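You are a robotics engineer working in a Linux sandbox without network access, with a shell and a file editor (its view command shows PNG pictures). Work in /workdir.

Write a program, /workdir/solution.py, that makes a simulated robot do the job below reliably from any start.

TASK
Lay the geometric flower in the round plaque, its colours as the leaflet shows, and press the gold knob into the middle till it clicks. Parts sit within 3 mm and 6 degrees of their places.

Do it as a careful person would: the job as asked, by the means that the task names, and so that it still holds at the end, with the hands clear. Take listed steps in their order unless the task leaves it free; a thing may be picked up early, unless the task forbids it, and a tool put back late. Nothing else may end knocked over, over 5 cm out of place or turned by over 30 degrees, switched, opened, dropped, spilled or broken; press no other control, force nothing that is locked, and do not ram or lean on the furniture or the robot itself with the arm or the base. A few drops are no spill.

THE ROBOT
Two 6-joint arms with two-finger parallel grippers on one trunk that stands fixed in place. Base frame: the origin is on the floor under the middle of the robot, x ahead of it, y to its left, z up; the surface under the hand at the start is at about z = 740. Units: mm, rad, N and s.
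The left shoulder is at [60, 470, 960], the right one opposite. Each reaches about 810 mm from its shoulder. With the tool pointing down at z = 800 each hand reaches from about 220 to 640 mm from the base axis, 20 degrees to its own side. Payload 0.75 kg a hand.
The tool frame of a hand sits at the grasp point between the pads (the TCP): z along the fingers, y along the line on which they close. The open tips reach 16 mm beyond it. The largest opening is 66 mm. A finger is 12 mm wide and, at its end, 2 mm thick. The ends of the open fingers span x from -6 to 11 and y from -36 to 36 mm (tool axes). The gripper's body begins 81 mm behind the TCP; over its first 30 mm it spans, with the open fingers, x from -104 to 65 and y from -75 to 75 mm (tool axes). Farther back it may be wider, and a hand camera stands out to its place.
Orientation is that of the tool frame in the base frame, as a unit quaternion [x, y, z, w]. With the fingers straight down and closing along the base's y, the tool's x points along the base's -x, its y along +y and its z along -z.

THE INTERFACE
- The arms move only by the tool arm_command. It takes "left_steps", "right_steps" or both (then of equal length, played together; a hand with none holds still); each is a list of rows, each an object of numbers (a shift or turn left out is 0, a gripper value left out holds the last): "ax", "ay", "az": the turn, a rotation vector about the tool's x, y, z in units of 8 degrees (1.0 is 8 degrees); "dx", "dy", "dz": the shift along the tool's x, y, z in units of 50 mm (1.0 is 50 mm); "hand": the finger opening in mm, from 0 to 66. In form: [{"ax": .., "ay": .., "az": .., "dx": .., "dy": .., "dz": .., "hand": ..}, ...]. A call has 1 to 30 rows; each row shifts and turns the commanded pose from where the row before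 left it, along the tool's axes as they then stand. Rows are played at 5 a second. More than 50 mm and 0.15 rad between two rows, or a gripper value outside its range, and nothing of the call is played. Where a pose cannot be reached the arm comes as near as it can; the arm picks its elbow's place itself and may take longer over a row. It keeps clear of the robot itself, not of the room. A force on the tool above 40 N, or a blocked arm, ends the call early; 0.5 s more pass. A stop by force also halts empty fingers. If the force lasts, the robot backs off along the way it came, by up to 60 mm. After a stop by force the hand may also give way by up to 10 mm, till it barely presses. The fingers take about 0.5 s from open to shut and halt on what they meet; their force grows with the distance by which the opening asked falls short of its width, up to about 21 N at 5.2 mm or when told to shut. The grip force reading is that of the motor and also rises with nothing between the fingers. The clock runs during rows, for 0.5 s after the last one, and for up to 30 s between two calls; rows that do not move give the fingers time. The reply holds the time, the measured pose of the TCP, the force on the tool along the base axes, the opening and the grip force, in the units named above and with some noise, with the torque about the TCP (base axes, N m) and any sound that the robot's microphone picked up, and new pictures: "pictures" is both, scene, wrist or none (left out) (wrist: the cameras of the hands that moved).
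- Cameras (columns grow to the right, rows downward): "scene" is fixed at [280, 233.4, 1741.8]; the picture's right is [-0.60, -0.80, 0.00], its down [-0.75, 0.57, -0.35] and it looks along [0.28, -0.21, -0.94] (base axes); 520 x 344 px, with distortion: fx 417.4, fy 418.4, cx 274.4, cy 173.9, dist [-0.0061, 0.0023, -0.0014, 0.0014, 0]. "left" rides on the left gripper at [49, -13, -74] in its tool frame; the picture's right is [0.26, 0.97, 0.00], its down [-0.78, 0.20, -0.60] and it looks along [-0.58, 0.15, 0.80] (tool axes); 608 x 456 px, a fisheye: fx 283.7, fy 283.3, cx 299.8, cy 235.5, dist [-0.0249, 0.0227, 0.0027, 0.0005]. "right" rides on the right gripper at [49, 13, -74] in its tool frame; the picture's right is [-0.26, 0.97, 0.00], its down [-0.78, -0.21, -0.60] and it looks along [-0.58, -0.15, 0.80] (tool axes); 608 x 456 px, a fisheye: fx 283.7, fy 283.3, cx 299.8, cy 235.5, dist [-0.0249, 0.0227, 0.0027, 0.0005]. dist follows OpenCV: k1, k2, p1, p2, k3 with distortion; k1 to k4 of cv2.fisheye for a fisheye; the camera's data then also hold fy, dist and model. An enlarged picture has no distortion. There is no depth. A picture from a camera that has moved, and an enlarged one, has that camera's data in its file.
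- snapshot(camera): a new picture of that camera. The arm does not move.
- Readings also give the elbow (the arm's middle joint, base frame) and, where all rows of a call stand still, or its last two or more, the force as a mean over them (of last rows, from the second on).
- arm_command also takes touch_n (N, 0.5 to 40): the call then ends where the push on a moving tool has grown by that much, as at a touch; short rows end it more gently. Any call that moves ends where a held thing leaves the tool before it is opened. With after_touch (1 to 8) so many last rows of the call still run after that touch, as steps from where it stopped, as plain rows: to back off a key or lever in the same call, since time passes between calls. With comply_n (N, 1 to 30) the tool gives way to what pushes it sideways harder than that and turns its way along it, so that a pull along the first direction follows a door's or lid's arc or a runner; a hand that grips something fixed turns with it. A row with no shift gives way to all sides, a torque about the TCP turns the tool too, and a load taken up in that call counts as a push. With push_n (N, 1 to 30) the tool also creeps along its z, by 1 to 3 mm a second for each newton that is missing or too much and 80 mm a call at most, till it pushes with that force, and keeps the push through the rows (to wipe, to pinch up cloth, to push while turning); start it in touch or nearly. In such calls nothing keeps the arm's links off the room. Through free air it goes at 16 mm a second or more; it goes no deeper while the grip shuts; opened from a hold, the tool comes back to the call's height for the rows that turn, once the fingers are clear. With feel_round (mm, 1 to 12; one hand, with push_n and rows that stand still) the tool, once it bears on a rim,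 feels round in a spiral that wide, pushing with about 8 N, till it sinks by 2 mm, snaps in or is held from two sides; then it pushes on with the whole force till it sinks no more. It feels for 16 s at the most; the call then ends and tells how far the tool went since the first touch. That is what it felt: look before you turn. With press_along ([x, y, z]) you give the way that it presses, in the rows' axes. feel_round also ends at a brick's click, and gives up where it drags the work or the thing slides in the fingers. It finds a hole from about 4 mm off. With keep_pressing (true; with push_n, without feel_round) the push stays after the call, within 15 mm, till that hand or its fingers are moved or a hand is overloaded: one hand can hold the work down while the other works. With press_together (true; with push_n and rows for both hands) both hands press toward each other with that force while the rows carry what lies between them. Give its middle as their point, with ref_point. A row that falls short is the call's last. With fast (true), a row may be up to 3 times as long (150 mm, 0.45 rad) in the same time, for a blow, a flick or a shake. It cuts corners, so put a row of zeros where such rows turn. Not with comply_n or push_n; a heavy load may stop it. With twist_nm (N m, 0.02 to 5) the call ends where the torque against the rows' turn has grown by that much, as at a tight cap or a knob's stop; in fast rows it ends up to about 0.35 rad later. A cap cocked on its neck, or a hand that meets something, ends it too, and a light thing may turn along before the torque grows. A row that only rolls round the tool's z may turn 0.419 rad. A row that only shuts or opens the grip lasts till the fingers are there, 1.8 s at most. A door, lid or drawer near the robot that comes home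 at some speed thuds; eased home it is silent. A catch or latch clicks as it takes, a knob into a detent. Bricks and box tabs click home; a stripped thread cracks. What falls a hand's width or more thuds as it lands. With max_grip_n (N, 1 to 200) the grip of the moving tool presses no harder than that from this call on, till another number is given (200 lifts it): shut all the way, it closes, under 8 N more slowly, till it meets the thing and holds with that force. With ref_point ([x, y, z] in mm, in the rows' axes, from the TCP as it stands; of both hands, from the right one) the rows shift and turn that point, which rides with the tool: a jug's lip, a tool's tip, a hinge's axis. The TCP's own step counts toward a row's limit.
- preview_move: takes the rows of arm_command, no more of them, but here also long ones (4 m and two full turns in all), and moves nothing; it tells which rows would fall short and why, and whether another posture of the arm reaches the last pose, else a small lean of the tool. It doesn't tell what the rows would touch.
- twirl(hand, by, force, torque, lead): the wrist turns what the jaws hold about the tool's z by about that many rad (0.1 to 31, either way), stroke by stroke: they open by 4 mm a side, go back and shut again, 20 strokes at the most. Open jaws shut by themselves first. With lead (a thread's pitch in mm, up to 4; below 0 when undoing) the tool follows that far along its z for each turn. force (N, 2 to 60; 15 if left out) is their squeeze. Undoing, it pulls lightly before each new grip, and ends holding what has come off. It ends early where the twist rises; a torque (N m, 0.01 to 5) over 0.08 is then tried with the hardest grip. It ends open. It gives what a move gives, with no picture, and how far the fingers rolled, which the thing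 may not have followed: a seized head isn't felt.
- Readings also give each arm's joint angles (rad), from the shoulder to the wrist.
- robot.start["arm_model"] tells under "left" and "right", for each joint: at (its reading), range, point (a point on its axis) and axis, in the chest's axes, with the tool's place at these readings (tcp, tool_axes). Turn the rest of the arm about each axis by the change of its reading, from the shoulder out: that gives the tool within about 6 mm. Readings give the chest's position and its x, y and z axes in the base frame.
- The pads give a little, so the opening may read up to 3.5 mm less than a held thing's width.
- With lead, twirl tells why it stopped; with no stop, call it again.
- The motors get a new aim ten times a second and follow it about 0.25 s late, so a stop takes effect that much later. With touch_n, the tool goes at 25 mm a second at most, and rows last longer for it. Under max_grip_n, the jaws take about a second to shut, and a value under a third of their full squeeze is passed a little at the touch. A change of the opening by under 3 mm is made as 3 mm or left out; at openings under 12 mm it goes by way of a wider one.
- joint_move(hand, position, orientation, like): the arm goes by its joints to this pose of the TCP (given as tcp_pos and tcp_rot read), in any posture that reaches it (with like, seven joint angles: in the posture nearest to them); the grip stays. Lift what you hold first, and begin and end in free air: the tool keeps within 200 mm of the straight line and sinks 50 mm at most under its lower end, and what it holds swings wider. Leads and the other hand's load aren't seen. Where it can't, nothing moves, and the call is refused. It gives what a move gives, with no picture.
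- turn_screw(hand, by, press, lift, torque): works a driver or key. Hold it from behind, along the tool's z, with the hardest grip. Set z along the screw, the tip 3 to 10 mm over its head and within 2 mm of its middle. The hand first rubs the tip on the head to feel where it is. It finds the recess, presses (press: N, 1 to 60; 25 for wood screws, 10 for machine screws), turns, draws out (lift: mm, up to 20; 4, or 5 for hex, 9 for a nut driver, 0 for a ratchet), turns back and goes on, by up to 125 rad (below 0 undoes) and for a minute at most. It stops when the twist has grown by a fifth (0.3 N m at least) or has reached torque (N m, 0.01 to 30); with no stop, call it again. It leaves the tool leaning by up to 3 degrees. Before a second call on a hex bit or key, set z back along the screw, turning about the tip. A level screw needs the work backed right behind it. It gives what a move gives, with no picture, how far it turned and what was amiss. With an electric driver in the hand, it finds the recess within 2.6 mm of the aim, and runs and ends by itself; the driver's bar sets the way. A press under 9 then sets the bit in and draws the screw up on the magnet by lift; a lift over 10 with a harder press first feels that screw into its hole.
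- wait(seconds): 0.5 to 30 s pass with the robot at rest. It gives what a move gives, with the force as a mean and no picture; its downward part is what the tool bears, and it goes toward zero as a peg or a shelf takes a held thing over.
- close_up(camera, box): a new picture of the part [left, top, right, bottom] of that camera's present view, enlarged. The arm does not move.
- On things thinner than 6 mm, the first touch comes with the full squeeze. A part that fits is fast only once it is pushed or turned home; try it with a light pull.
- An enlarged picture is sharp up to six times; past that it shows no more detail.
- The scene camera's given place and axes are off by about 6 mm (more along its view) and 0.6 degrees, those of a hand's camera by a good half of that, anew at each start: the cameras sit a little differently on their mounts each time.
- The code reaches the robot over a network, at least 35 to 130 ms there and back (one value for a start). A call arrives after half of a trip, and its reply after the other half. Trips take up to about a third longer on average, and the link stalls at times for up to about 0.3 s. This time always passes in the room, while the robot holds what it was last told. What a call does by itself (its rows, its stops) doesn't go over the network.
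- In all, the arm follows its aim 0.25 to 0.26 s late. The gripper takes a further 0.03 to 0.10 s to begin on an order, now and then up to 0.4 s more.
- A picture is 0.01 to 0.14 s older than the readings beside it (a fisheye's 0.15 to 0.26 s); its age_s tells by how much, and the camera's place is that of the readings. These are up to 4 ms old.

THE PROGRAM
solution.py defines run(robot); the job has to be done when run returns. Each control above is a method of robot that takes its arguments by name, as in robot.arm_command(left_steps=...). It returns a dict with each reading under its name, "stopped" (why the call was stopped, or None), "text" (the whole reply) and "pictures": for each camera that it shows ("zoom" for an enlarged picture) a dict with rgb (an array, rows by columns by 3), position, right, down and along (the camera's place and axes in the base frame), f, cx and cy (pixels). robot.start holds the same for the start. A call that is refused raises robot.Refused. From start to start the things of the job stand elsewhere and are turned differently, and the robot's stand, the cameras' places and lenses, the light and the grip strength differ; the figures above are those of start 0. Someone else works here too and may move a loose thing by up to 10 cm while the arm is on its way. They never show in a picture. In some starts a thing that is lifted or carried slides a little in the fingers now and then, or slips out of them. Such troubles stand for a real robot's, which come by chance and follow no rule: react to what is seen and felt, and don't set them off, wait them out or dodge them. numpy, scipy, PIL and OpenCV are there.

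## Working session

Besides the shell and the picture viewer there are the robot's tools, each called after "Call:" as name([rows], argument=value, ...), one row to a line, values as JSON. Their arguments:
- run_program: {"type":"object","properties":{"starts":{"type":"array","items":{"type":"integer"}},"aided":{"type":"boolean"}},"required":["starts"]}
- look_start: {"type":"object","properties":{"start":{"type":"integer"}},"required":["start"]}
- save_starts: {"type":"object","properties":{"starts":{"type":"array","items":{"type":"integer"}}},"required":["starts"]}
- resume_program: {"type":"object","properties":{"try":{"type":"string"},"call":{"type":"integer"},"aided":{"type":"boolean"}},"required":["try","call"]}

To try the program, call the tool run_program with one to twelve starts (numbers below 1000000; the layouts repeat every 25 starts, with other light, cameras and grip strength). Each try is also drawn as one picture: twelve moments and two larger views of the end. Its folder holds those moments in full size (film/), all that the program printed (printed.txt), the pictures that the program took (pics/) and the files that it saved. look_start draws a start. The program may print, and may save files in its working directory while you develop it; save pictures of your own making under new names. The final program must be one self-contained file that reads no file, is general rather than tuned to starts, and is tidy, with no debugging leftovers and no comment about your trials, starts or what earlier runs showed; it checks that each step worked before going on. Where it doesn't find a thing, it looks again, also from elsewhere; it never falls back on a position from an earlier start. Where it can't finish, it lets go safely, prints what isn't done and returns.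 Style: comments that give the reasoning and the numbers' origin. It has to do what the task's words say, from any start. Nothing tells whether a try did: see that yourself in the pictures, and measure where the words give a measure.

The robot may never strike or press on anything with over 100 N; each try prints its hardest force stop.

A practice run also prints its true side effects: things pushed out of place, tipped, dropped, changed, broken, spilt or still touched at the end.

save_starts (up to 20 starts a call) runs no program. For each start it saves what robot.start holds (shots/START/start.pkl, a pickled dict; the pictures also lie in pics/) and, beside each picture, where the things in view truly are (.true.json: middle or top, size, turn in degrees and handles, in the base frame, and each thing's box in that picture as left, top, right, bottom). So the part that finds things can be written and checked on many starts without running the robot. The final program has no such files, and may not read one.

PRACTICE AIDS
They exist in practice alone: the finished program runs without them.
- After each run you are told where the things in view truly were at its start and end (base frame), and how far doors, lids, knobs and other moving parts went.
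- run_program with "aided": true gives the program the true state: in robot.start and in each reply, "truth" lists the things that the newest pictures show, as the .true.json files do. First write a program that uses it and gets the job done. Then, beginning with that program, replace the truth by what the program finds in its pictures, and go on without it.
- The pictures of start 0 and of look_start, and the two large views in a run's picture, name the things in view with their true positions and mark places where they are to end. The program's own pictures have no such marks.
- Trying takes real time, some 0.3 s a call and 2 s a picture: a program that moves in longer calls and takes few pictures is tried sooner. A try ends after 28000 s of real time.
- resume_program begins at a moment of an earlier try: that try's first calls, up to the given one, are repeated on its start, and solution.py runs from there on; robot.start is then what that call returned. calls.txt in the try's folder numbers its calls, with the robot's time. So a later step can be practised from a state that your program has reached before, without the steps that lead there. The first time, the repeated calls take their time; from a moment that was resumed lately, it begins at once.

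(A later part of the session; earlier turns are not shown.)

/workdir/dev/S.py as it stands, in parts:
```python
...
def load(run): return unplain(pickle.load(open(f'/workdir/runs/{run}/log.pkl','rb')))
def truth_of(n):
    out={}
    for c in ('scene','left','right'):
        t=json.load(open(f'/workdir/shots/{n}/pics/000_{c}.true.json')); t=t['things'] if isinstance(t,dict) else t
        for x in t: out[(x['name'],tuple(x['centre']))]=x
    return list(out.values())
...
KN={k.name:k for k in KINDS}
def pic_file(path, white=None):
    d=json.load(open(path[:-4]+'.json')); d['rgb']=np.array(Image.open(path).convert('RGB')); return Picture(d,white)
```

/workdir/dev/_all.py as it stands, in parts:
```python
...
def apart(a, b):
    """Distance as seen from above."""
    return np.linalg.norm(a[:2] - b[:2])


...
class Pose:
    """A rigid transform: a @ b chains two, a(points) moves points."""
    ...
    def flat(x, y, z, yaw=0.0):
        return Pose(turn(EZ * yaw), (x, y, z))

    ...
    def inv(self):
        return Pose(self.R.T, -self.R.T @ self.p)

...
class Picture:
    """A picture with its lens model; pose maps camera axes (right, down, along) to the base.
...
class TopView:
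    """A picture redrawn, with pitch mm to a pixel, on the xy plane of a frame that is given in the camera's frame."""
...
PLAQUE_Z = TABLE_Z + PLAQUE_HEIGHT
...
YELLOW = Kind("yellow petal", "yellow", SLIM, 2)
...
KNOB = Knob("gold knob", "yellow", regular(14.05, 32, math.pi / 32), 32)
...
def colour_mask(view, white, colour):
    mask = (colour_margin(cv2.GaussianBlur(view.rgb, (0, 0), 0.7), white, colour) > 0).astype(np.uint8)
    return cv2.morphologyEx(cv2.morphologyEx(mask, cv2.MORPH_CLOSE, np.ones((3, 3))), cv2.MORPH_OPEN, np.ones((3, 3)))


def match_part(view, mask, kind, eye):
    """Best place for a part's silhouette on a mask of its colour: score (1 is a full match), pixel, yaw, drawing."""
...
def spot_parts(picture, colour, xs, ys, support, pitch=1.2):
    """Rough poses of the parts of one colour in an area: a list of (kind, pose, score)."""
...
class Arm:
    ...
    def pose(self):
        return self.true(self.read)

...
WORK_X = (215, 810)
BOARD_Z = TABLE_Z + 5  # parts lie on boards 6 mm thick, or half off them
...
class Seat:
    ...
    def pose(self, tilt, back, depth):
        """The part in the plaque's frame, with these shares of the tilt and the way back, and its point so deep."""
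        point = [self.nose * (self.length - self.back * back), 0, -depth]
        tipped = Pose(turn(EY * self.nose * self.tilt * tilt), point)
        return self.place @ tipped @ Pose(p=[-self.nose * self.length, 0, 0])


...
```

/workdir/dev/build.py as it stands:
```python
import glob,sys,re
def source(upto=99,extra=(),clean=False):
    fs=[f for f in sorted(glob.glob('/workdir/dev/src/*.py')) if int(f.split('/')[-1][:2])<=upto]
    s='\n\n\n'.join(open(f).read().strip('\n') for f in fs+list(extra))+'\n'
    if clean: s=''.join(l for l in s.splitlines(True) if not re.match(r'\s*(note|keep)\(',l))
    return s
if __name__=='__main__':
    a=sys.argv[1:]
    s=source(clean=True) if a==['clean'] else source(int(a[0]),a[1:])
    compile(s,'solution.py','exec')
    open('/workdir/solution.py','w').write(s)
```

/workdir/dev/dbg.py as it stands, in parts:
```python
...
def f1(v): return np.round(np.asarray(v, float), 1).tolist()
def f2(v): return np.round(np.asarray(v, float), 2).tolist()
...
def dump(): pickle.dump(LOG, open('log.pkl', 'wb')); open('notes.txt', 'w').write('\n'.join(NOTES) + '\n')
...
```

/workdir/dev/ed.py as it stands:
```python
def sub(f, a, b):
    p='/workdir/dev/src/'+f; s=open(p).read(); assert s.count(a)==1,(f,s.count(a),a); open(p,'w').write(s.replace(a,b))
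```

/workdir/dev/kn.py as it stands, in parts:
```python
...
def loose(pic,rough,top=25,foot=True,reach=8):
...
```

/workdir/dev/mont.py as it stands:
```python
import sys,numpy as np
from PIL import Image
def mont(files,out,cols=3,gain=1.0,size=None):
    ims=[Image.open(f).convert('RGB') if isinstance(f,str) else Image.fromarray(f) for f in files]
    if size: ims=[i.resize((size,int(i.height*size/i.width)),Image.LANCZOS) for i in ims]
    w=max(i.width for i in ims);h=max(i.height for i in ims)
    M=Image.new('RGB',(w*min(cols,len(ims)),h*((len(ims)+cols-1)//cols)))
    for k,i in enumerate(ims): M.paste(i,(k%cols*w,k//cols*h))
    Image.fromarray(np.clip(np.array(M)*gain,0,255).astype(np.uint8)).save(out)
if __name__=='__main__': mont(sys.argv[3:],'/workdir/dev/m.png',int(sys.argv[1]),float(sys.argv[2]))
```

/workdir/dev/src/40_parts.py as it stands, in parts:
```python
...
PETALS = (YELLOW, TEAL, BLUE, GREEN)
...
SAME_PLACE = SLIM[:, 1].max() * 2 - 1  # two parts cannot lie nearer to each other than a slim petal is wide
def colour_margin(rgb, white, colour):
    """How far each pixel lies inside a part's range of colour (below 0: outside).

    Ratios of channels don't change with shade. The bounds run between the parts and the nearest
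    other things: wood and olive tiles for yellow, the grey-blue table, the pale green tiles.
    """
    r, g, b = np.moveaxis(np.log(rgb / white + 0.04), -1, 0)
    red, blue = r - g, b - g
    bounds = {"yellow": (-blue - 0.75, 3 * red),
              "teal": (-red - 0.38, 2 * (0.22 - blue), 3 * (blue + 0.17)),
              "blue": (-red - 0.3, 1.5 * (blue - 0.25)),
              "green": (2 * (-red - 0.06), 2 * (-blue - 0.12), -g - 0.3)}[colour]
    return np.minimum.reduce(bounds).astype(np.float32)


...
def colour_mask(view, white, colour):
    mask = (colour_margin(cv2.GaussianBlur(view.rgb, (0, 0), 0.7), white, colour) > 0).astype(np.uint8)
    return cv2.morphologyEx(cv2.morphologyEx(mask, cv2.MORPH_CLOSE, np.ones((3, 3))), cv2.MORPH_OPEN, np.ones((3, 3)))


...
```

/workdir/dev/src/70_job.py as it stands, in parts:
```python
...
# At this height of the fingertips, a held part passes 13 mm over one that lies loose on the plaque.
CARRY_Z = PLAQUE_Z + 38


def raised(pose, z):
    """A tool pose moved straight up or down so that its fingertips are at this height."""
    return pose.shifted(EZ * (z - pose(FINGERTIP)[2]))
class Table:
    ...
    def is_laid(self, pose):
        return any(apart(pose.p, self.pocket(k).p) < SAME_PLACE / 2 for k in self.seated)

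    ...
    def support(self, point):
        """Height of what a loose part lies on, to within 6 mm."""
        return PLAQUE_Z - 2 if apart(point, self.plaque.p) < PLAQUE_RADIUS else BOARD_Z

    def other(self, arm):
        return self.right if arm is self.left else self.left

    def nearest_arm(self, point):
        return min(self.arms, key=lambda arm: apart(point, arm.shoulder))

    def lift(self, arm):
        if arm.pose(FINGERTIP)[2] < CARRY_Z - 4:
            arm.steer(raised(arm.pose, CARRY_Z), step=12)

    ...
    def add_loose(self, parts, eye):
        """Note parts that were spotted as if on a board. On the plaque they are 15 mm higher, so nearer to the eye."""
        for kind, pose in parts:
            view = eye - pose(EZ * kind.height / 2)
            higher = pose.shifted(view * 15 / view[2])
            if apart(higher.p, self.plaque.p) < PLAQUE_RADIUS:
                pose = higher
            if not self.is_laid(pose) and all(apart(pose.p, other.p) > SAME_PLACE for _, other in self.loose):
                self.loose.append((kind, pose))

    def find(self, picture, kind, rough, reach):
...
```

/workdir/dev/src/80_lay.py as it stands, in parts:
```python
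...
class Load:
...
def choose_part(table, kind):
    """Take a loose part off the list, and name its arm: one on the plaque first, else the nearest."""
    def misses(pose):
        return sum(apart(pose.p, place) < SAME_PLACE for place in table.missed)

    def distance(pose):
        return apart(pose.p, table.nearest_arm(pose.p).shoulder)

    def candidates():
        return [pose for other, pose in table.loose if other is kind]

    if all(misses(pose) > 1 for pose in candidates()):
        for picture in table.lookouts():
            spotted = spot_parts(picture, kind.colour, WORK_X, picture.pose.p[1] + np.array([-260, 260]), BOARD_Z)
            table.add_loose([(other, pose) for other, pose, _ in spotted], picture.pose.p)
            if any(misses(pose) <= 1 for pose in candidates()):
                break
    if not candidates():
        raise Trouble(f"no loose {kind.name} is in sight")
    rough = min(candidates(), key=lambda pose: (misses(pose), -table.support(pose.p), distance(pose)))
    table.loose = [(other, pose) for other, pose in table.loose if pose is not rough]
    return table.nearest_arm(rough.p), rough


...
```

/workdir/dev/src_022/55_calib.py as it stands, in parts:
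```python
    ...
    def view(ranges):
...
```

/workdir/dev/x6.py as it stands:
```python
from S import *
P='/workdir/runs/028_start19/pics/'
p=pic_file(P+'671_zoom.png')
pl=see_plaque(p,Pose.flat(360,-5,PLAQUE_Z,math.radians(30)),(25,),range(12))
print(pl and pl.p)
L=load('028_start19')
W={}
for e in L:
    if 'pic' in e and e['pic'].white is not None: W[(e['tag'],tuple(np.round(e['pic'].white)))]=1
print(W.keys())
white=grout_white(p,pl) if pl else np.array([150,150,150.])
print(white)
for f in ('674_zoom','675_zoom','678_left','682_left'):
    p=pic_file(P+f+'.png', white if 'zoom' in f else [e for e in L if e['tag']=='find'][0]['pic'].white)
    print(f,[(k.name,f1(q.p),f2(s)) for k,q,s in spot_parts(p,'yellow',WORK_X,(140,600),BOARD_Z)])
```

```bash
cd /workdir/dev; cat >> x6.py <<'E'
rows=[]
for f,w in (('674_zoom',[164,161,151]),('675_zoom',[164,161,151]),('678_left',[190,196,187]),('682_left',[190,196,187])):
    p=pic_file(P+f+'.png', np.float32(w))
    v=TopView(p,p.pose.inv()@Pose.flat(0,0,754),(310,410),(205,305),1.2)
    m=colour_mask(v,p.white,'yellow')
    r,g,b=np.moveaxis(np.log(v.rgb/p.white+.04),-1,0)
    eye=p.pose.p-[355,256,754]
    print(f,m.sum()*1.44,[f2(match_part(v,m.astype(np.float32),k,eye)[0]) for k in (KNOB,YELLOW)], [(k.name,f1(q.p),f2(s)) for k,q,s in spot_parts(p,'yellow',WORK_X,(140,600),BOARD_Z)])
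    g3=lambda a:np.repeat(np.clip(a,0,255).astype(np.uint8)[...,None],3,2)
    rows.append(np.vstack([cv2.resize(x,(250,250),interpolation=cv2.INTER_NEAREST) for x in (np.uint8(v.rgb),g3(m*255.),g3((g-b)*170))]))
Image.fromarray(np.hstack(rows)).save('z.png')
E
python3 x6.py | tail -4
```

```text
674_zoom 321.12 [0.39, 0.27] []
675_zoom 334.08 [0.41, 0.28] []
678_left 322.56 [0.37, 0.26] []
682_left 347.03999999999996 [0.49, 0.32] [('gold knob', [367.4, 252.8, 745.7], 0.48)]
```

View /workdir/dev/z.png

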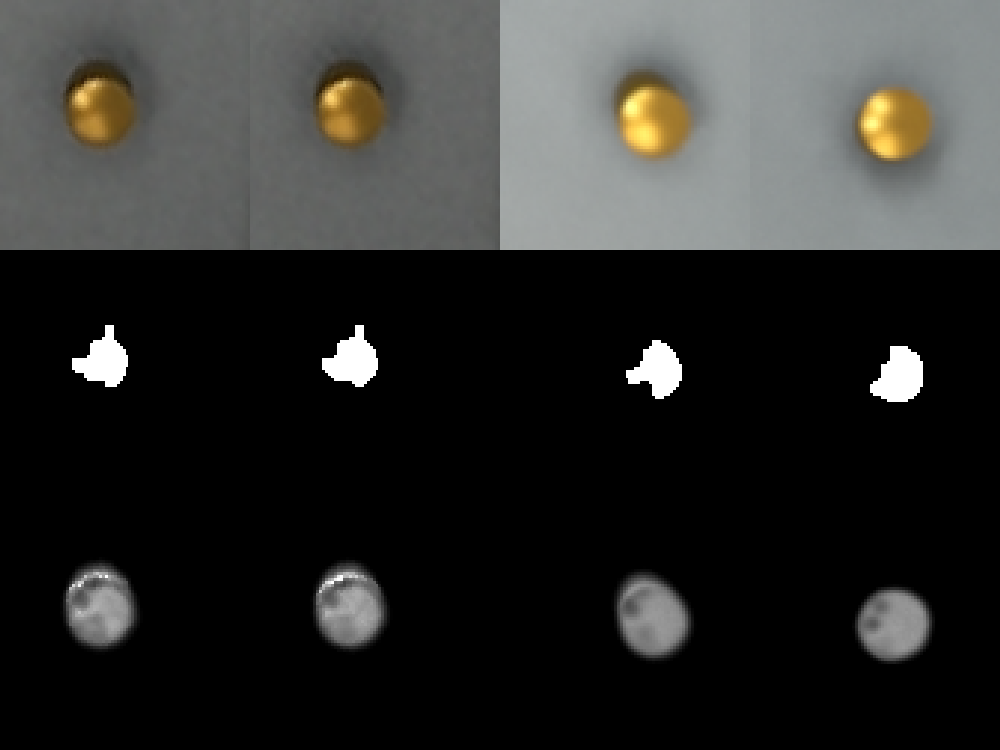

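```bash
cd /workdir/dev; ls ../runs | tr '\n' ' '; cat > c1.py <<'E'
from S import *
import os
runs={}
for d in sorted(glob.glob('/workdir/runs/02[0-8]_start*')):
    if os.path.exists(d+'/log.pkl') and os.path.getsize(d+'/log.pkl')>2e7: runs[int(d.split('start')[1])]=d
D=[]
for n,d in sorted(runs.items()):
    L=load(d.split('/')[-1])
    sw=[e['pic'].white for e in L if e['tag']=='seated' and not e['pic'].fisheye][0]
    fs=sorted(f for f in os.listdir(d+'/pics') if f.endswith('png'))
    # first three strips
    k=[i for i in range(len(fs)-3) if 'scene' in fs[i] and all('zoom' in f for f in fs[i+1:i+4])][0]
    pics=[pic_file(d+'/pics/'+f,sw) for f in fs[k+1:k+4]]
    D.append((n,[(p.rgb,p.pose.R,p.pose.p,{k:v for k,v in p.__dict__.items() if k not in('rgb','pose')}) for p in pics]))
pickle.dump(D,open('strips.pkl','wb'))
print([n for n,_ in D])
E
python3 c1.py
```

```text
002_start1 003_start1 004_start1 005_start1 006_start13 006_start4 007_start13 008_start4 009_start1 009_start13 009_start4 009_start7 010_start1 010_start12 010_start15 010_start16 010_start2 010_start3 010_start5 010_start7 010_start8 010_start9 011_start13 012_start13 013_start13 014_start13 015_start13 016_start13 017_start10 017_start13 017_start4 018_start8 019_start10 019_start4 020_start10 020_start3 020_start4 020_start8 021_start3 022_start10 022_start3 022_start4 022_start9 023_start0 023_start1 023_start2 023_start5 024_start1 024_start11 024_start12 024_start2 024_start6 024_start7 025_start11 026_start13 026_start14 026_start15 026_start16 026_start17 026_start18 026_start19 027_start15 028_start15 028_start19 028_start7 [0, 1, 2, 3, 4, 5, 6, 7, 8, 9, 10, 11, 12, 13, 14, 15, 16, 17, 18, 19]
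```

```bash
cd /workdir/dev; cat > c2.py <<'E'
from S import *
D=pickle.load(open('strips.pkl','rb'))
def mk(t):
    p=Picture.__new__(Picture); p.__dict__.update(t[3]); p.rgb=t[0]; p.pose=Pose(t[1],t[2]); return p
STR={n:[mk(t) for t in ts] for n,ts in D}
def things(n):
    T={}
    for x in truth_of(n): T[(x['name'],tuple(x['centre']))]=x
    return list(T.values())
if __name__=='__main__':
    ims=[]
    for n,ps in STR.items():
        p=ps[2]; T=things(n)
        kn=[x for x in T if 'knob' in x['name']]
        if not kn: print(n,'no knob truth'); continue
        c=np.array(kn[0]['centre'])
        v=TopView(p,p.pose.inv()@Pose.flat(0,0,754),(c[0]-55,c[0]+55),(c[1]-55,c[1]+55),1.2)
        s=cv2.GaussianBlur(v.rgb,(0,0),.7)
        r,g,b=np.moveaxis(np.log(s/p.white+.04),-1,0)
        sp=[(f1(q.p[:2]-c[:2]),f2(s)) for k,q,s in spot_parts(p,'yellow',WORK_X,(140,600),BOARD_Z) if apart(q.p,c)<35 and k is KNOB]
        wood=(r-g>.1)&(g-b>.2)&(g-b<.7)
        print(n,sp,'wood g-b',f2(np.percentile((g-b)[wood],[10,50,90])),'r-g',f2(np.percentile((r-g)[wood],[10,50,90])))
        g3=lambda a:np.repeat(np.clip(a,0,255).astype(np.uint8)[...,None],3,2)
        ims.append(np.vstack([cv2.resize(x,(140,140),interpolation=cv2.INTER_NEAREST) for x in (np.uint8(np.clip(v.rgb*1.2,0,255)),g3(colour_mask(v,p.white,'yellow')*255.),g3((g-b)*170))]))
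    while len(ims)%10: ims.append(ims[0]*0)
    Image.fromarray(np.vstack([np.hstack(ims[k:k+10]) for k in range(0,len(ims),10)])).save('z.png')
E
python3 c2.py
```

```text
0 [([5.6, 6.8], 0.67)] wood g-b [0.24, 0.27, 0.3] r-g [0.16, 0.18, 0.21]
1 [([-0.4, 3.0], 0.68)] wood g-b [0.23, 0.25, 0.28] r-g [0.14, 0.17, 0.19]
2 [([0.2, -3.6], 0.53)] wood g-b [0.24, 0.27, 0.37] r-g [0.15, 0.17, 0.2]
3 [([3.0, -14.4], 0.66)] wood g-b [0.26, 0.3, 0.46] r-g [0.16, 0.19, 0.22]
4 [] wood g-b [0.25, 0.28, 0.36] r-g [0.16, 0.18, 0.2]
5 [([-11.0, 10.4], 0.72)] wood g-b [0.24, 0.26, 0.3] r-g [0.15, 0.17, 0.2]
6 [([8.4, -0.4], 0.58)] wood g-b [0.25, 0.28, 0.32] r-g [0.15, 0.17, 0.2]
7 [([-4.8, 0.2], 0.54)] wood g-b [0.23, 0.26, 0.28] r-g [0.15, 0.17, 0.19]
8 [([5.6, 15.6], 0.77)] wood g-b [0.24, 0.28, 0.32] r-g [0.14, 0.17, 0.19]
9 [([8.0, -16.8], 0.66)] wood g-b [0.25, 0.28, 0.34] r-g [0.16, 0.18, 0.2]
10 [([6.0, 3.6], 0.69)] wood g-b [0.24, 0.27, 0.29] r-g [0.14, 0.16, 0.18]
11 [([-2.8, -1.4], 0.62)] wood g-b [0.24, 0.26, 0.3] r-g [0.14, 0.16, 0.2]
12 [([6.8, -6.0], 0.59)] wood g-b [0.27, 0.31, 0.34] r-g [0.19, 0.21, 0.24]
13 [([-4.0, -0.2], 0.56)] wood g-b [0.21, 0.24, 0.29] r-g [0.13, 0.15, 0.18]
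14 [([-2.0, -8.0], 0.57)] wood g-b [0.24, 0.26, 0.3] r-g [0.15, 0.17, 0.19]
15 [([18.6, 11.0], 0.61)] wood g-b [0.25, 0.28, 0.34] r-g [0.15, 0.18, 0.2]
16 [([-12.0, 5.0], 0.53)] wood g-b [0.22, 0.24, 0.28] r-g [0.14, 0.16, 0.18]
17 [([4.2, 6.4], 0.69)] wood g-b [0.24, 0.27, 0.3] r-g [0.14, 0.17, 0.19]
18 [] wood g-b [0.21, 0.24, 0.27] r-g [0.13, 0.15, 0.17]
19 [] wood g-b [0.25, 0.27, 0.3] r-g [0.15, 0.17, 0.2]
```

View /workdir/dev/z.png

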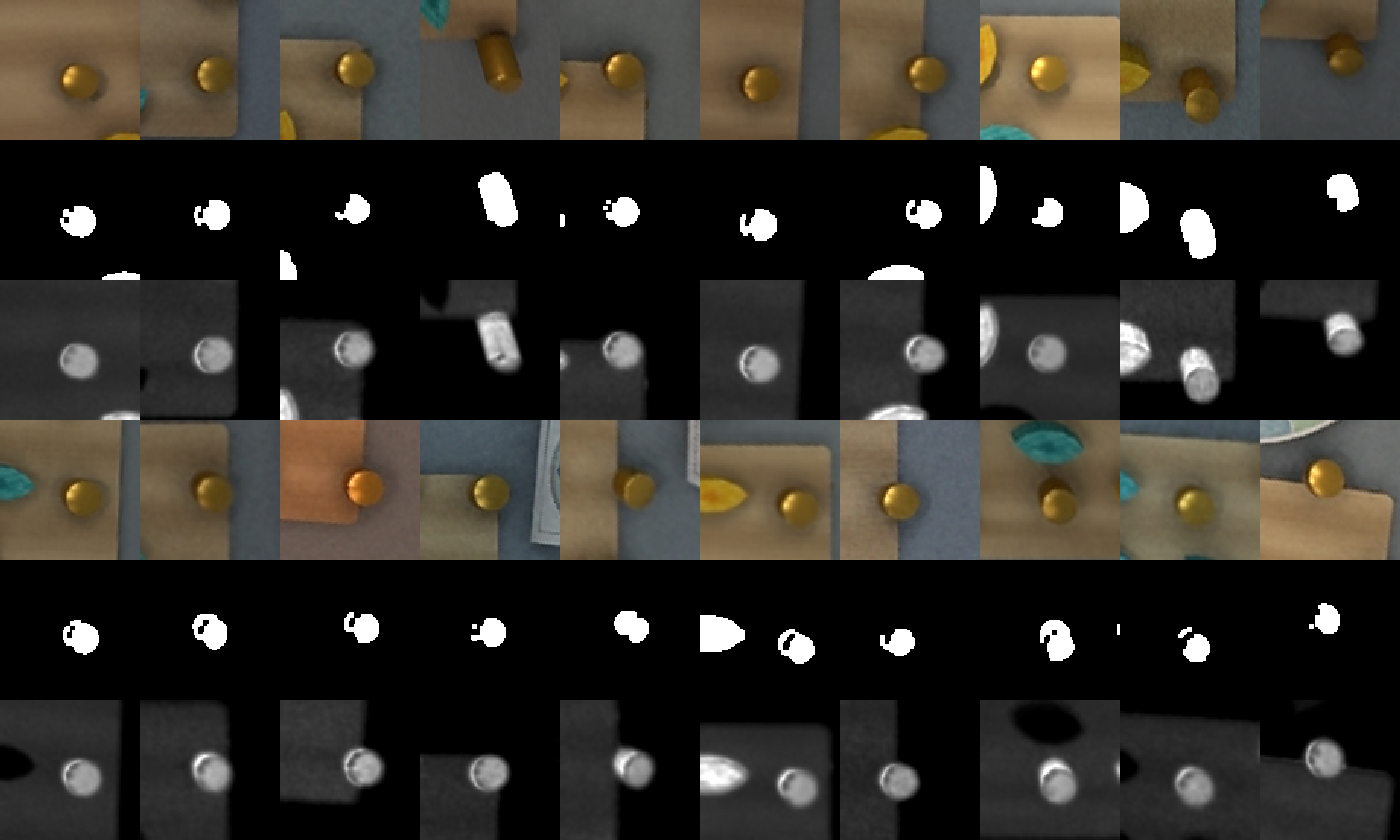

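```bash
cd /workdir/dev; cat > c3.py <<'E'
from c2 import *
tot=0
for n,ps in STR.items():
    found=[]
    for p,m in zip(ps,(-370,0,370)):
        for pet in PETALS: found+=spot_parts(p,pet.colour,WORK_X,(m-230,m+230),BOARD_Z)
    parts=[]
    for k,q,s in sorted(found,key=lambda f:-f[2]):
        if all(apart(q.p,o.p)>SAME_PLACE for _,o,_ in parts): parts.append((k,q,s))
    T=[x for x in things(n) if x['name'] in KN]
    miss=[x['name'] for x in T if not any(k.name==x['name'] and apart(q.p,np.array(x['centre']))<32 for k,q,s in parts)]
    extra=[(k.name,f1(q.p[:2]),f2(s)) for k,q,s in parts if not any(k.name==x['name'] and apart(q.p,np.array(x['centre']))<32 for x in T)]
    print(n,len(T),'knob',[f2(s) for k,q,s in parts if k is KNOB],'yellow',[f2(s) for k,q,s in parts if k is YELLOW],'min other',f2(min(s for k,q,s in parts if k.colour!='yellow')),miss,extra)
E
python3 c3.py > c3_old.txt; python3 - <<'E'
from ed import sub
sub('40_parts.py','''    bounds = {"yellow": (-blue - 0.75, 3 * red),
''','''    bounds = {"yellow": (-blue - 0.75, 3 * red),
              "glint": (-blue - 0.5, 3 * (red - 0.12)),
''')
sub('40_parts.py','''    mask = (colour_margin(cv2.GaussianBlur(view.rgb, (0, 0), 0.7), white, colour) > 0).astype(np.uint8)
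''','''    rgb = cv2.GaussianBlur(view.rgb, (0, 0), 0.7)
    mask = np.uint8(colour_margin(rgb, white, colour) > 0)
    if colour == "yellow":  # gold is paler where it mirrors a lamp or the table, but redder than the olive tiles
        mask |= colour_margin(rgb, white, "glint") > 0
''')
E
python3 c3.py; echo; awk '{print $1,$4}' c3_old.txt | tr '\n' ' '; python3 x6.py | tail -4
```

```text
0 13 knob [0.94, 0.52] yellow [0.88, 0.8, 0.8] min other 0.83 [] [('gold knob', [787.4, -48.8], 0.52)]
1 13 knob [0.93, 0.51] yellow [0.86, 0.84, 0.78] min other 0.86 [] [('gold knob', [776.6, 4.0], 0.51)]
2 13 knob [0.92, 0.56] yellow [0.87, 0.77, 0.75] min other 0.88 [] [('gold knob', [788.6, 156.4], 0.56)]
3 13 knob [0.78] yellow [0.88, 0.88, 0.85] min other 0.89 [] []
4 13 knob [0.91, 0.64] yellow [0.85, 0.77, 0.75] min other 0.9 [] [('gold knob', [774.2, -42.8], 0.64)]
5 13 knob [0.93, 0.62] yellow [0.83, 0.77, 0.75] min other 0.84 [] [('gold knob', [757.4, 59.2], 0.62)]
6 13 knob [0.88, 0.56] yellow [0.81, 0.77, 0.75] min other 0.87 [] [('gold knob', [797.0, 30.4], 0.56)]
7 13 knob [0.93, 0.51] yellow [0.83, 0.78, 0.76] min other 0.83 [] [('gold knob', [789.8, 53.2], 0.51)]
8 13 knob [0.93] yellow [0.85, 0.85, 0.84] min other 0.89 [] []
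9 13 knob [0.84, 0.56] yellow [0.78, 0.76, 0.76] min other 0.88 [] [('gold knob', [789.8, 20.8], 0.56)]
10 13 knob [0.94] yellow [0.8, 0.78, 0.77] min other 0.89 [] []
11 13 knob [0.9, 0.5] yellow [0.83, 0.81, 0.77] min other 0.83 [] [('gold knob', [780.2, 120.4], 0.5)]
12 13 knob [0.91, 0.64] yellow [0.75, 0.74, 0.73] min other 0.81 [] [('gold knob', [795.8, 29.2], 0.64)]
13 13 knob [0.9, 0.52] yellow [0.91, 0.84, 0.81] min other 0.88 [] [('gold knob', [757.4, 50.8], 0.52)]
14 13 knob [0.79, 0.47] yellow [0.86, 0.85, 0.77] min other 0.85 [] [('gold knob', [782.6, 127.6], 0.47)]
15 13 knob [0.93, 0.48] yellow [0.78, 0.76, 0.75] min other 0.87 [] [('gold knob', [797.0, 20.8], 0.48)]
16 13 knob [0.86, 0.51] yellow [0.91, 0.79, 0.79] min other 0.85 [] [('gold knob', [762.2, -17.6], 0.51)]
17 13 knob [0.92, 0.52] yellow [0.88, 0.83, 0.77] min other 0.85 [] [('gold knob', [775.4, 104.8], 0.52)]
18 13 knob [0.92, 0.49] yellow [0.84, 0.83, 0.81] min other 0.87 [] [('gold knob', [797.0, 209.2], 0.49)]
19 13 knob [0.82, 0.59] yellow [0.82, 0.82, 0.76] min other 0.85 [] [('gold knob', [775.4, 19.6], 0.59)]

0 [0.67] 1 [0.68] 2 [0.53] 3 [0.66] 4 [0.55] 5 [0.72] 6 [0.58] 7 [0.54] 8 [0.77] 9 [0.66] 10 [0.69] 11 [0.62] 12 [0.59] 13 [0.56] 14 [0.57] 15 [0.61] 16 [0.53] 17 [0.69] 18 [] 19 [] 674_zoom 616.3199999999999 [0.76, 0.52] [('gold knob', [348.2, 245.6, 745.7], 0.77)]
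675_zoom 620.64 [0.76, 0.52] [('gold knob', [348.2, 245.6, 745.7], 0.78)]
678_left 606.24 [0.7, 0.49] [('gold knob', [368.6, 249.2, 745.7], 0.71)]
682_left 594.72 [0.84, 0.54] [('gold knob', [368.6, 254.0, 745.7], 0.82)]
```

```bash
cd /workdir/dev; python3 - <<'E'
from ed import sub
sub('70_job.py','''            if not self.is_laid(pose) and all(apart(pose.p, other.p) > SAME_PLACE for _, other in self.loose):
                self.loose.append((kind, pose))
''','''            known = self.is_laid(pose) or any(apart(pose.p, other.p) < SAME_PLACE for _, other in self.loose)
            if not known and self.distance(pose.p) < GRASP_REACH:
                self.loose.append((kind, pose))
''')
sub('70_job.py','''    def lift(self, arm):''','''    def distance(self, point):
        return apart(point, self.nearest_arm(point).shoulder)

    def lift(self, arm):''')
sub('70_job.py','''CARRY_Z = PLAQUE_Z + 38
''','''CARRY_Z = PLAQUE_Z + 38
# A hand can grasp up to 720 mm from its shoulder, and the view from above may be 25 mm off.
# What shows beyond that is print on the leaflet.
GRASP_REACH = 745
''')
sub('80_lay.py','''    def distance(pose):
        return apart(pose.p, table.nearest_arm(pose.p).shoulder)

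''','')
sub('80_lay.py','-table.support(pose.p), distance(pose)))','-table.support(pose.p), table.distance(pose.p)))')
sub('80_lay.py','is in sight")','is in sight and within reach")')
E
cat > c4.py <<'E'
from S import *
# false yellow finds on the plaque in hand pictures, and knob spots in 'find' pictures
import collections
bad=0;tot=0
for run in ('026_start13','026_start17','026_start18','024_start12','024_start7','028_start19','026_start16'):
    L=load(run)
    for e in L:
        if e['tag']=='seated' and e['name']in('yellow petal','teal petal') and e['pic'].fisheye:
            p=e['pic']; c=e['place']; pl=c.p-c.R[:,0]*0
            sp=spot_parts(p,'yellow',c.p[0]+np.array([-170,170]),c.p[1]+np.array([-170,170]),PLAQUE_Z-6)
            print(run,e['n'],e['name'],[(k.name[:4],f1(q.p[:2]),f2(s)) for k,q,s in sp])
E
python3 c4.py | cut -c1-200 | awk 'NR%2'
```

```text
026_start13 127 yellow petal [('yell', [360.1, -69.0], 0.86)]
026_start13 179 yellow petal [('yell', [357.3, -65.8], 0.85), ('yell', [410.1, 7.4], 0.73), ('yell', [317.7, 15.8], 0.84)]
026_start13 229 teal petal [('yell', [359.5, -69.8], 0.83), ('yell', [317.5, 14.2], 0.91)]
026_start17 125 yellow petal [('yell', [368.1, -33.7], 0.86)]
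026_start17 179 yellow petal [('yell', [367.0, -35.4], 0.85), ('yell', [311.8, 39.0], 0.82), ('yell', [409.0, 52.2], 0.68)]
026_start17 230 teal petal [('yell', [366.7, -35.4], 0.82), ('yell', [311.5, 39.0], 0.9)]
026_start18 126 yellow petal [('yell', [359.1, -66.0], 0.84)]
026_start18 177 yellow petal [('yell', [358.5, -66.3], 0.83), ('yell', [314.1, 12.9], 0.8), ('gold', [405.3, 11.7], 0.67)]
026_start18 226 teal petal [('yell', [358.7, -65.6], 0.79), ('yell', [314.3, 12.4], 0.92)]
024_start12 122 yellow petal [('yell', [367.2, -68.8], 0.84)]
024_start12 174 yellow petal [('yell', [368.8, -70.8], 0.86), ('yell', [314.8, 4.8], 0.82), ('yell', [410.8, 13.2], 0.74)]
024_start12 223 teal petal [('yell', [368.6, -69.6], 0.81), ('yell', [315.8, 6.0], 0.9)]
024_start7 124 yellow petal [('yell', [360.5, -66.8], 0.86)]
024_start7 177 yellow petal [('yell', [359.9, -65.1], 0.85), ('yell', [314.3, 12.9], 0.84), ('yell', [411.5, 11.7], 0.69)]
024_start7 227 teal petal [('yell', [358.5, -64.5], 0.85), ('yell', [314.1, 11.1], 0.92)]
028_start19 164 yellow petal [('yell', [357.3, -66.7], 0.84)]
028_start19 235 yellow petal [('yell', [357.3, -67.5], 0.84), ('yell', [404.1, 9.3], 0.71), ('yell', [312.9, 14.1], 0.81)]
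028_start19 283 teal petal [('yell', [358.3, -68.6], 0.79), ('yell', [312.7, 13.0], 0.92)]
026_start16 124 yellow petal [('yell', [364.8, -66.8], 0.87)]
026_start16 177 yellow petal [('yell', [363.6, -69.1], 0.88), ('yell', [313.2, 10.1], 0.83), ('gold', [403.2, 16.1], 0.67)]
026_start16 236 teal petal [('yell', [363.9, -67.4], 0.85), ('yell', [313.5, 9.4], 0.9)]
```

```bash
cd /workdir/dev; awk '$1>=113 && $1<=150' ../runs/028_start19/notes.txt | grep -v "fits\|seated" | cut -c1-150 | head -30; echo; awk '$1>=396 && $1<=420' ../runs/026_start16/notes.txt | grep -v "fits\|seated" | cut -c1-150 | head -20; echo;  awk '$1>=326 && $1<=350 || $1>=490 && $1<=560' ../runs/026_start18/notes.txt | grep -v "fits\|seated\| plaque " | cut -c1-150 | head -70
```

```text
113 TROUBLE test drop 
117 scene plaque 774 [359.2, -14.2, 762.3] [0.0, -0.0, 28.9]
121 DRAW [359.2, -14.2, 762.0] 28.9 goal [359.0, -15.0, 762.0] 29.7
124 find yellow petal [393.6, 338.8, 736.0] [0.0, 0.0, 149.7] 0.21
124 find yellow petal [398.6, 342.6, 730.1] [-0.0, -0.0, 146.8] 0.23
124 find yellow petal [392.2, 333.1, 740.3] [47.7, 12.4, 146.0] 0.34
124 find yellow petal [393.0, 334.7, 740.7] [66.3, 13.6, 147.0] 0.74
124 PLAN yellow petal pocket 4 direct False lengthwise True [0.0, 0.49] cost 6.7 opening 66.0
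127 find yellow petal [398.8, 339.8, 741.7] [39.8, 10.0, 169.3] 0.4
127 find yellow petal [395.4, 337.4, 747.8] [55.0, 15.2, 179.3] 0.56
127 find yellow petal [393.9, 336.3, 743.9] [16.9, 5.4, 158.5] 0.54
127 find yellow petal [393.9, 336.3, 743.9] [16.9, 5.3, 158.5] 0.55
127 TROUBLE a yellow petal is not where it was seen 
133 scene plaque 774 [359.2, -14.2, 762.3] [-0.0, 0.0, 28.9]
137 DRAW [359.2, -14.2, 762.0] 28.9 goal [359.0, -15.0, 762.0] 29.7
140 find yellow petal [547.5, 240.5, 743.5] [-0.0, -0.0, 40.2] 0.86
140 find yellow petal [547.5, 240.5, 743.5] [-0.0, -0.0, 40.2] 0.86
140 find yellow petal [547.5, 240.5, 743.5] [-0.0, -0.0, 40.2] 0.86
140 find yellow petal [547.5, 240.5, 743.5] [-0.0, -0.0, 40.2] 0.86
140 PLAN yellow petal pocket 4 direct True lengthwise False [0.0, -0.14] cost 0.1 opening 41.0
144 find yellow petal [546.7, 242.5, 744.3] [-0.0, -0.0, 39.7] 0.97
146 pick err [-0.2, -0.7, 0.1]
147 width 23.7
150 held [1.1, 0.6, 23.4] [-0.7, 0.6, 1.4] [0.0, -0.0, -0.4] 0.96

398 find green petal [657.0, -389.9, 744.8] [10.6, -7.2, 119.7] 0.93
398 find green petal [657.0, -389.9, 744.8] [10.7, -7.2, 119.7] 0.93
398 find green petal [657.0, -389.9, 744.7] [10.6, -7.2, 119.7] 0.93
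398 find green petal [657.0, -389.9, 744.8] [10.7, -7.2, 119.7] 0.93
400 pick err [-0.3, 0.7, 0.3]
401 width 37.1
402 PUT DOWN [380.0, -395.0, 740.0]
403 STOPPED stopped in row 6 (right hand): the held thing left the tool; the commanded pose is now the measured one
403 TROUBLE stopped in row 6 (right hand): the held thing left the tool; the commanded pose is now the measured one 
406 scene plaque 588 [360.9, -13.2, 763.6] [0.1, 0.0, 33.0]
410 DRAW [361.1, -13.4, 762.0] 33.0 goal [362.0, -15.0, 762.0] 31.6
413 find green petal [540.6, -388.1, 744.6] [0.0, -0.0, -169.6] 0.93
413 PLAN green petal pocket 11 direct True lengthwise False [3.14, -0.21] cost 0.1 opening 51.9
417 find green petal [540.5, -388.0, 745.5] [0.0, 0.0, -169.5] 0.92
419 pick err [-0.9, 0.2, -0.7]
420 width 34.9

328 find blue petal [672.2, -135.5, 742.4] [12.2, 0.4, 93.3] 0.95
328 find blue petal [672.2, -135.5, 742.4] [12.2, 0.4, 93.3] 0.94
328 find blue petal [672.2, -135.5, 742.4] [12.2, 0.4, 93.3] 0.94
328 find blue petal [672.2, -135.5, 742.4] [12.2, 0.4, 93.3] 0.94
330 pick err [-1.5, -0.2, -3.0]
331 pick err [4.5, 3.3, 8.1]
332 pick err [2.2, 1.3, 4.4]
333 pick err [0.4, 0.4, 1.0]
334 width 0.0
334 TROUBLE a blue petal did not come between the fingers 
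344 DRAW [360.0, -13.5, 762.0] 29.3 goal [362.0, -15.0, 762.0] 30.2
347 find blue petal [695.3, -143.8, 738.7] [0.0, 0.0, 130.9] 1.0
347 PLAN blue petal pocket 8 direct False lengthwise True [3.14, 0.7] cost 7.8 opening 66.0
491 pick err [-0.3, 0.9, 1.1]
492 width 26.5
495 held [1.0, 0.1, 23.6] [-1.3, 0.1, 2.0] [-0.2, 1.9, 0.2] 0.61
496 hover [-0.6, 0.4, 26.6] [0.3, -6.6, -0.3]
498 held [1.1, 0.1, 23.5] [-0.1, -0.0, 0.1] [-0.0, 0.3, 0.0] 0.64
499 hover [4.3, 2.0, 5.9] [0.3, -8.4, -0.2]
500 hover [3.8, 2.1, 3.0] [-0.0, -8.5, 0.3]
501 hover [4.1, 2.1, 3.6] [0.2, -8.7, 0.0]
502 hover [2.9, -0.1, 3.6] [-0.2, -8.5, 0.2]
503 dip   [3.5, 1.0, -2.3] [0.2, -8.5, 0.2] [-3.4, 5.5, 4.7]
504 ahead [0.0, -0.5, -4.7] [0.2, -8.3, 0.0] [3.9, -4.1, -0.6]
505 half  [-0.1, 0.0, -5.3] [-0.1, -0.0, -4.2] [-0.0, -4.1, -0.0] [-1.3, 4.9, 6.0]
506 level [-0.1, -0.5, -4.9] [-0.2, 0.0, -0.1] [-4.6, 5.9, 9.8]
511 TROUBLE a gold knob does not lie in its pocket 
519 DRAW [360.0, -13.5, 762.0] 29.3 goal [362.0, -15.0, 762.0] 30.2
526 find gold knob [359.0, -13.3, 757.7] [-1.0, 2.0, -0.1] 0.76
526 find gold knob [359.0, -13.3, 757.7] [-1.0, 1.9, -0.1] 0.76
526 PLAN gold knob pocket 12 direct True lengthwise False [0.0, -0.21] cost 1.2 opening 37.0
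529 find gold knob [358.8, -13.5, 757.2] [-0.8, 1.5, -0.2] 0.7
529 find gold knob [358.8, -13.5, 757.3] [-0.5, 1.7, 0.0] 0.72
531 pick err [0.6, 0.3, 0.8]
532 width 26.5
535 held [-0.5, -0.1, 27.8] [3.5, -0.1, -1.6] [0.4, -5.2, -0.5] 0.82
536 hover [0.3, -0.9, 23.9] [0.1, 3.2, -0.7]
538 held [0.6, 0.0, 26.6] [-1.2, 0.1, 1.1] [-0.4, 1.3, 0.7] 0.7
539 hover [-4.0, 0.6, 5.5] [-0.2, 9.9, 0.9]
540 dip   [-0.7, 1.6, 1.0] [0.3, 8.5, 0.2] [4.2, 5.4, -1.4]
541 dip   [-1.8, 1.0, -1.4] [0.3, 8.5, 0.1] [3.5, 5.3, -0.1]
542 ahead [1.9, -2.1, -1.6] [-0.0, 8.7, -0.3] [-5.8, -6.2, 4.2]
543 half  [1.9, -1.6, -1.2] [2.0, -1.6, -0.2] [0.4, 4.0, 0.1] [1.7, 3.3, 1.6]
544 half  [1.7, -2.0, -1.6] [1.7, -1.9, -0.5] [-0.0, 4.1, -0.2] [1.8, 3.9, 3.7]
545 level [2.2, -1.8, -1.2] [0.2, 0.2, -0.1] [1.4, 3.0, 2.3]
548 held [0.1, -0.4, 27.2] [0.6, -0.4, -0.5] [-0.7, -0.3, 1.6] 0.78
549 hover [-2.2, -1.6, 24.9] [-0.2, 8.5, 1.9]
551 held [0.3, -0.4, 27.1] [-0.2, -0.0, 0.1] [-0.2, 0.3, 0.4] 0.72
552 hover [-2.6, 0.4, 4.8] [-0.2, 9.1, 0.5]
553 dip   [-1.8, 2.1, -2.1] [-0.0, 8.9, 0.1] [-0.9, -0.3, 1.7]
554 ahead [1.9, -0.5, -5.3] [0.1, 8.4, -0.0] [-0.4, 1.3, 1.6]
555 half  [1.5, 0.3, -6.6] [1.6, 0.3, -5.5] [0.1, 4.4, 0.1] [3.7, 5.5, -1.6]
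556 level [2.2, 0.3, -6.0] [0.3, -0.1, -0.4] [3.0, 3.4, 1.3]
```

```bash
cd /workdir/dev; awk '$1>=186 && $1<=222' ../runs/028_start19/notes.txt | grep -v "fits\|seated\| plaque " | cut -c1-150 | uniq | head -30; python3 - <<'E'
import glob,re,numpy as np
rows=[]
for f in sorted(glob.glob('/workdir/runs/02[2-8]_start*/notes.txt')):
    cur=[]
    for l in open(f):
        m=re.search(r'pick err (\[.*\])',l)
        if m: cur.append(eval(m.group(1)))
        elif cur: rows.append((f[14:-10],cur)); cur=[]
print(len(rows),sum(len(c)>1 for _,c in rows))
for n,c in rows:
    if len(c)>1 and (np.linalg.norm(c[0])>2.6 or np.linalg.norm(c[1])>1.8): print(n,c)
E
```

```text
186 half  [-0.1, 0.4, -6.4] [-0.1, 0.5, -4.6] [-0.0, -3.7, 0.2] [-0.2, 5.3, 2.5]
187 level [-0.1, 0.1, -6.6] [-0.0, 0.1, 0.1] [-3.0, 5.9, 5.1]
192 DRAW [358.1, -14.1, 762.0] 29.0 goal [359.0, -15.0, 762.0] 29.7
194 find yellow petal [395.5, 338.5, 732.8] [-0.0, 0.0, 146.8] 0.19
194 find yellow petal [394.6, 343.1, 730.9] [-11.9, -7.6, 152.4] 0.31
194 find yellow petal [392.3, 334.2, 740.6] [60.9, 16.7, 145.1] 0.56
194 find yellow petal [392.7, 334.6, 741.1] [66.8, 14.3, 146.6] 0.75
194 PLAN yellow petal pocket 2 direct False lengthwise True [0.0, 0.56] cost 6.9 opening 66.0
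197 find yellow petal [390.0, 331.5, 750.8] [88.6, 0.6, 149.8] 0.95
197 find yellow petal [390.0, 331.5, 750.8] [88.6, 0.6, 149.7] 0.93
197 find yellow petal [394.4, 337.9, 744.1] [11.9, 7.2, 159.6] 0.51
197 find yellow petal [394.1, 337.9, 744.0] [12.5, 6.1, 158.6] 0.54
199 pick err [0.2, -0.6, 1.4]
200 width 54.5
201 PUT DOWN [380.0, 295.0, 740.0]
207 DRAW [358.1, -14.1, 762.0] 29.0 goal [359.0, -15.0, 762.0] 29.7
209 find yellow petal [385.0, 293.4, 738.8] [-0.0, 0.0, 137.3] 0.93
209 PLAN yellow petal pocket 2 direct True lengthwise False [3.14, 0.0] cost 0.0 opening 41.0
212 find yellow petal [385.0, 293.7, 739.2] [-0.0, 0.0, 137.4] 0.81
212 find yellow petal [385.0, 293.7, 739.2] [-0.0, 0.0, 137.4] 0.8
212 find yellow petal [385.0, 293.7, 739.2] [-0.0, 0.0, 137.4] 0.81
214 pick err [0.5, -0.4, 0.2]
215 width 23.7
218 held [0.4, 0.6, 24.9] [-0.2, -0.6, -0.2] [-0.0, 0.0, 0.0] 0.95
219 hover [5.7, -1.4, 21.9] [-0.9, -7.6, -0.2]
221 held [0.8, 0.4, 24.5] [0.4, 0.1, 0.4] [0.0, 0.0, 0.3] 0.96
222 hover [5.6, -2.9, 3.1] [-0.8, -8.3, 0.6]
311 85
022_start10 [[0.2, 1.0, 2.6], [-0.3, -0.5, -1.0]]
022_start3 [[-1.1, -0.9, -2.0], [0.5, 0.5, 2.1]]
022_start3 [[-2.1, -1.5, -3.7], [1.9, -0.5, 0.8]]
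022_start3 [[-2.6, -0.1, -0.3], [1.2, 0.4, -0.3]]
022_start3 [[-2.5, -0.6, -3.6], [0.2, -0.0, -1.9]]
022_start4 [[-2.1, 1.4, -3.0], [0.6, -1.3, -0.3]]
022_start4 [[-2.1, 2.0, -2.4], [0.2, 0.8, 0.3]]
022_start9 [[2.5, 1.1, 2.8], [-2.7, 0.3, -2.7]]
022_start9 [[-2.3, -1.8, -2.2], [0.1, -1.0, -3.3]]
022_start9 [[-1.9, -1.5, -2.8], [1.5, -0.3, 1.7]]
023_start0 [[2.3, -0.5, 6.6], [0.1, -0.5, 1.2]]
023_start0 [[-0.8, 1.1, -2.1], [1.3, -1.0, 1.8]]
023_start0 [[-1.5, 0.7, -2.3], [1.1, 0.6, 0.5]]
023_start0 [[0.9, 1.9, 1.5], [-2.2, -1.1, -3.0]]
023_start2 [[-0.3, -0.8, -3.0], [0.5, -1.1, 2.0]]
023_start5 [[1.0, -0.6, 1.9], [1.4, 0.9, 3.2]]
023_start5 [[-1.2, 0.7, -1.6], [0.4, 0.4, -1.8]]
024_start1 [[1.0, -0.7, 1.9], [1.2, -0.2, 1.5]]
024_start1 [[-0.5, 1.9, -6.3], [1.1, 1.0, 2.0]]
024_start1 [[1.4, 1.2, -0.4], [0.3, 0.5, 2.1]]
024_start1 [[-2.1, 0.3, -2.1], [1.1, -0.5, -0.1]]
024_start1 [[-1.4, 1.1, -3.1], [-1.3, 0.3, -3.4]]
024_start11 [[-0.8, -0.3, -1.8], [1.6, 0.7, 3.8]]
024_start12 [[-0.6, 2.1, -0.2], [-0.3, 2.0, 1.0]]
024_start2 [[1.9, -0.3, 1.9], [2.0, -0.3, 1.8]]
024_start2 [[-1.3, -0.8, -2.5], [0.1, -0.1, -0.8]]
024_start6 [[-1.4, 0.7, -0.9], [1.9, 0.7, 2.0]]
024_start7 [[-1.7, -0.1, -1.6], [2.2, -0.8, 1.2]]
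024_start7 [[1.0, 1.8, -0.3], [1.2, 1.0, 1.3]]
024_start7 [[-2.2, -0.8, -1.5], [-0.4, 0.7, -1.5]]
026_start13 [[-1.6, -0.9, -2.3], [1.1, -0.3, 0.7]]
026_start13 [[-1.2, -0.4, -4.5], [1.1, 0.3, 4.7], [1.9, 0.3, 4.3], [-0.0, -0.7, 0.6]]
026_start14 [[-2.6, -0.6, -2.4], [3.2, -0.9, 3.9], [0.1, -0.2, 1.5]]
026_start14 [[-1.5, 0.5, -1.7], [0.8, 0.8, 1.5]]
026_start15 [[-1.7, -0.3, -1.6], [1.5, -1.1, 3.7], [-2.5, 0.6, -5.6], [0.8, -0.1, 1.3]]
026_start15 [[-1.5, 0.3, -3.6], [-0.4, -1.2, 0.4]]
026_start16 [[-2.6, 0.1, -2.7], [0.6, -0.0, -0.4]]
026_start16 [[-1.9, 1.4, -3.1], [1.5, 0.5, 2.1], [0.9, -0.5, -0.0]]
026_start17 [[2.7, -0.4, 2.3], [-0.2, -0.1, -0.7]]
026_start17 [[-1.7, 0.2, -2.3], [-1.0, 0.5, -1.9]]
026_start18 [[0.6, 0.2, 1.8], [1.1, 0.1, 2.1]]
026_start18 [[-0.6, 1.5, -2.3], [1.3, -1.3, -1.2]]
026_start18 [[-1.5, -0.2, -3.0], [4.5, 3.3, 8.1], [2.2, 1.3, 4.4], [0.4, 0.4, 1.0]]
026_start18 [[0.5, 0.6, -1.7], [2.3, 1.5, 4.2], [2.3, 0.5, 4.2], [0.8, -0.9, 0.5]]
026_start19 [[-2.1, 0.2, -1.0], [1.1, -0.7, 1.4]]
026_start19 [[1.5, 0.6, 1.8], [-0.6, -0.1, -2.0]]
026_start19 [[0.8, 1.0, 2.9], [0.1, 0.6, 1.2]]
028_start19 [[-2.3, -0.4, -1.9], [2.9, -0.6, 2.8], [2.0, -0.1, 2.6], [1.5, -0.2, 0.8]]
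028_start19 [[-0.8, 0.2, -2.4], [1.8, 0.6, 4.6], [-1.9, -0.3, -1.4]]
028_start7 [[-1.3, 1.0, -2.1], [1.5, -0.4, 0.4]]
028_start7 [[-1.5, 1.4, -2.8], [0.1, 1.9, 3.9], [-0.1, 2.1, 3.0], [-0.1, 2.0, 2.8]]
028_start7 [[-2.4, -1.0, -3.3], [-0.1, -0.5, -2.5], [0.5, 0.7, -0.1]]
```

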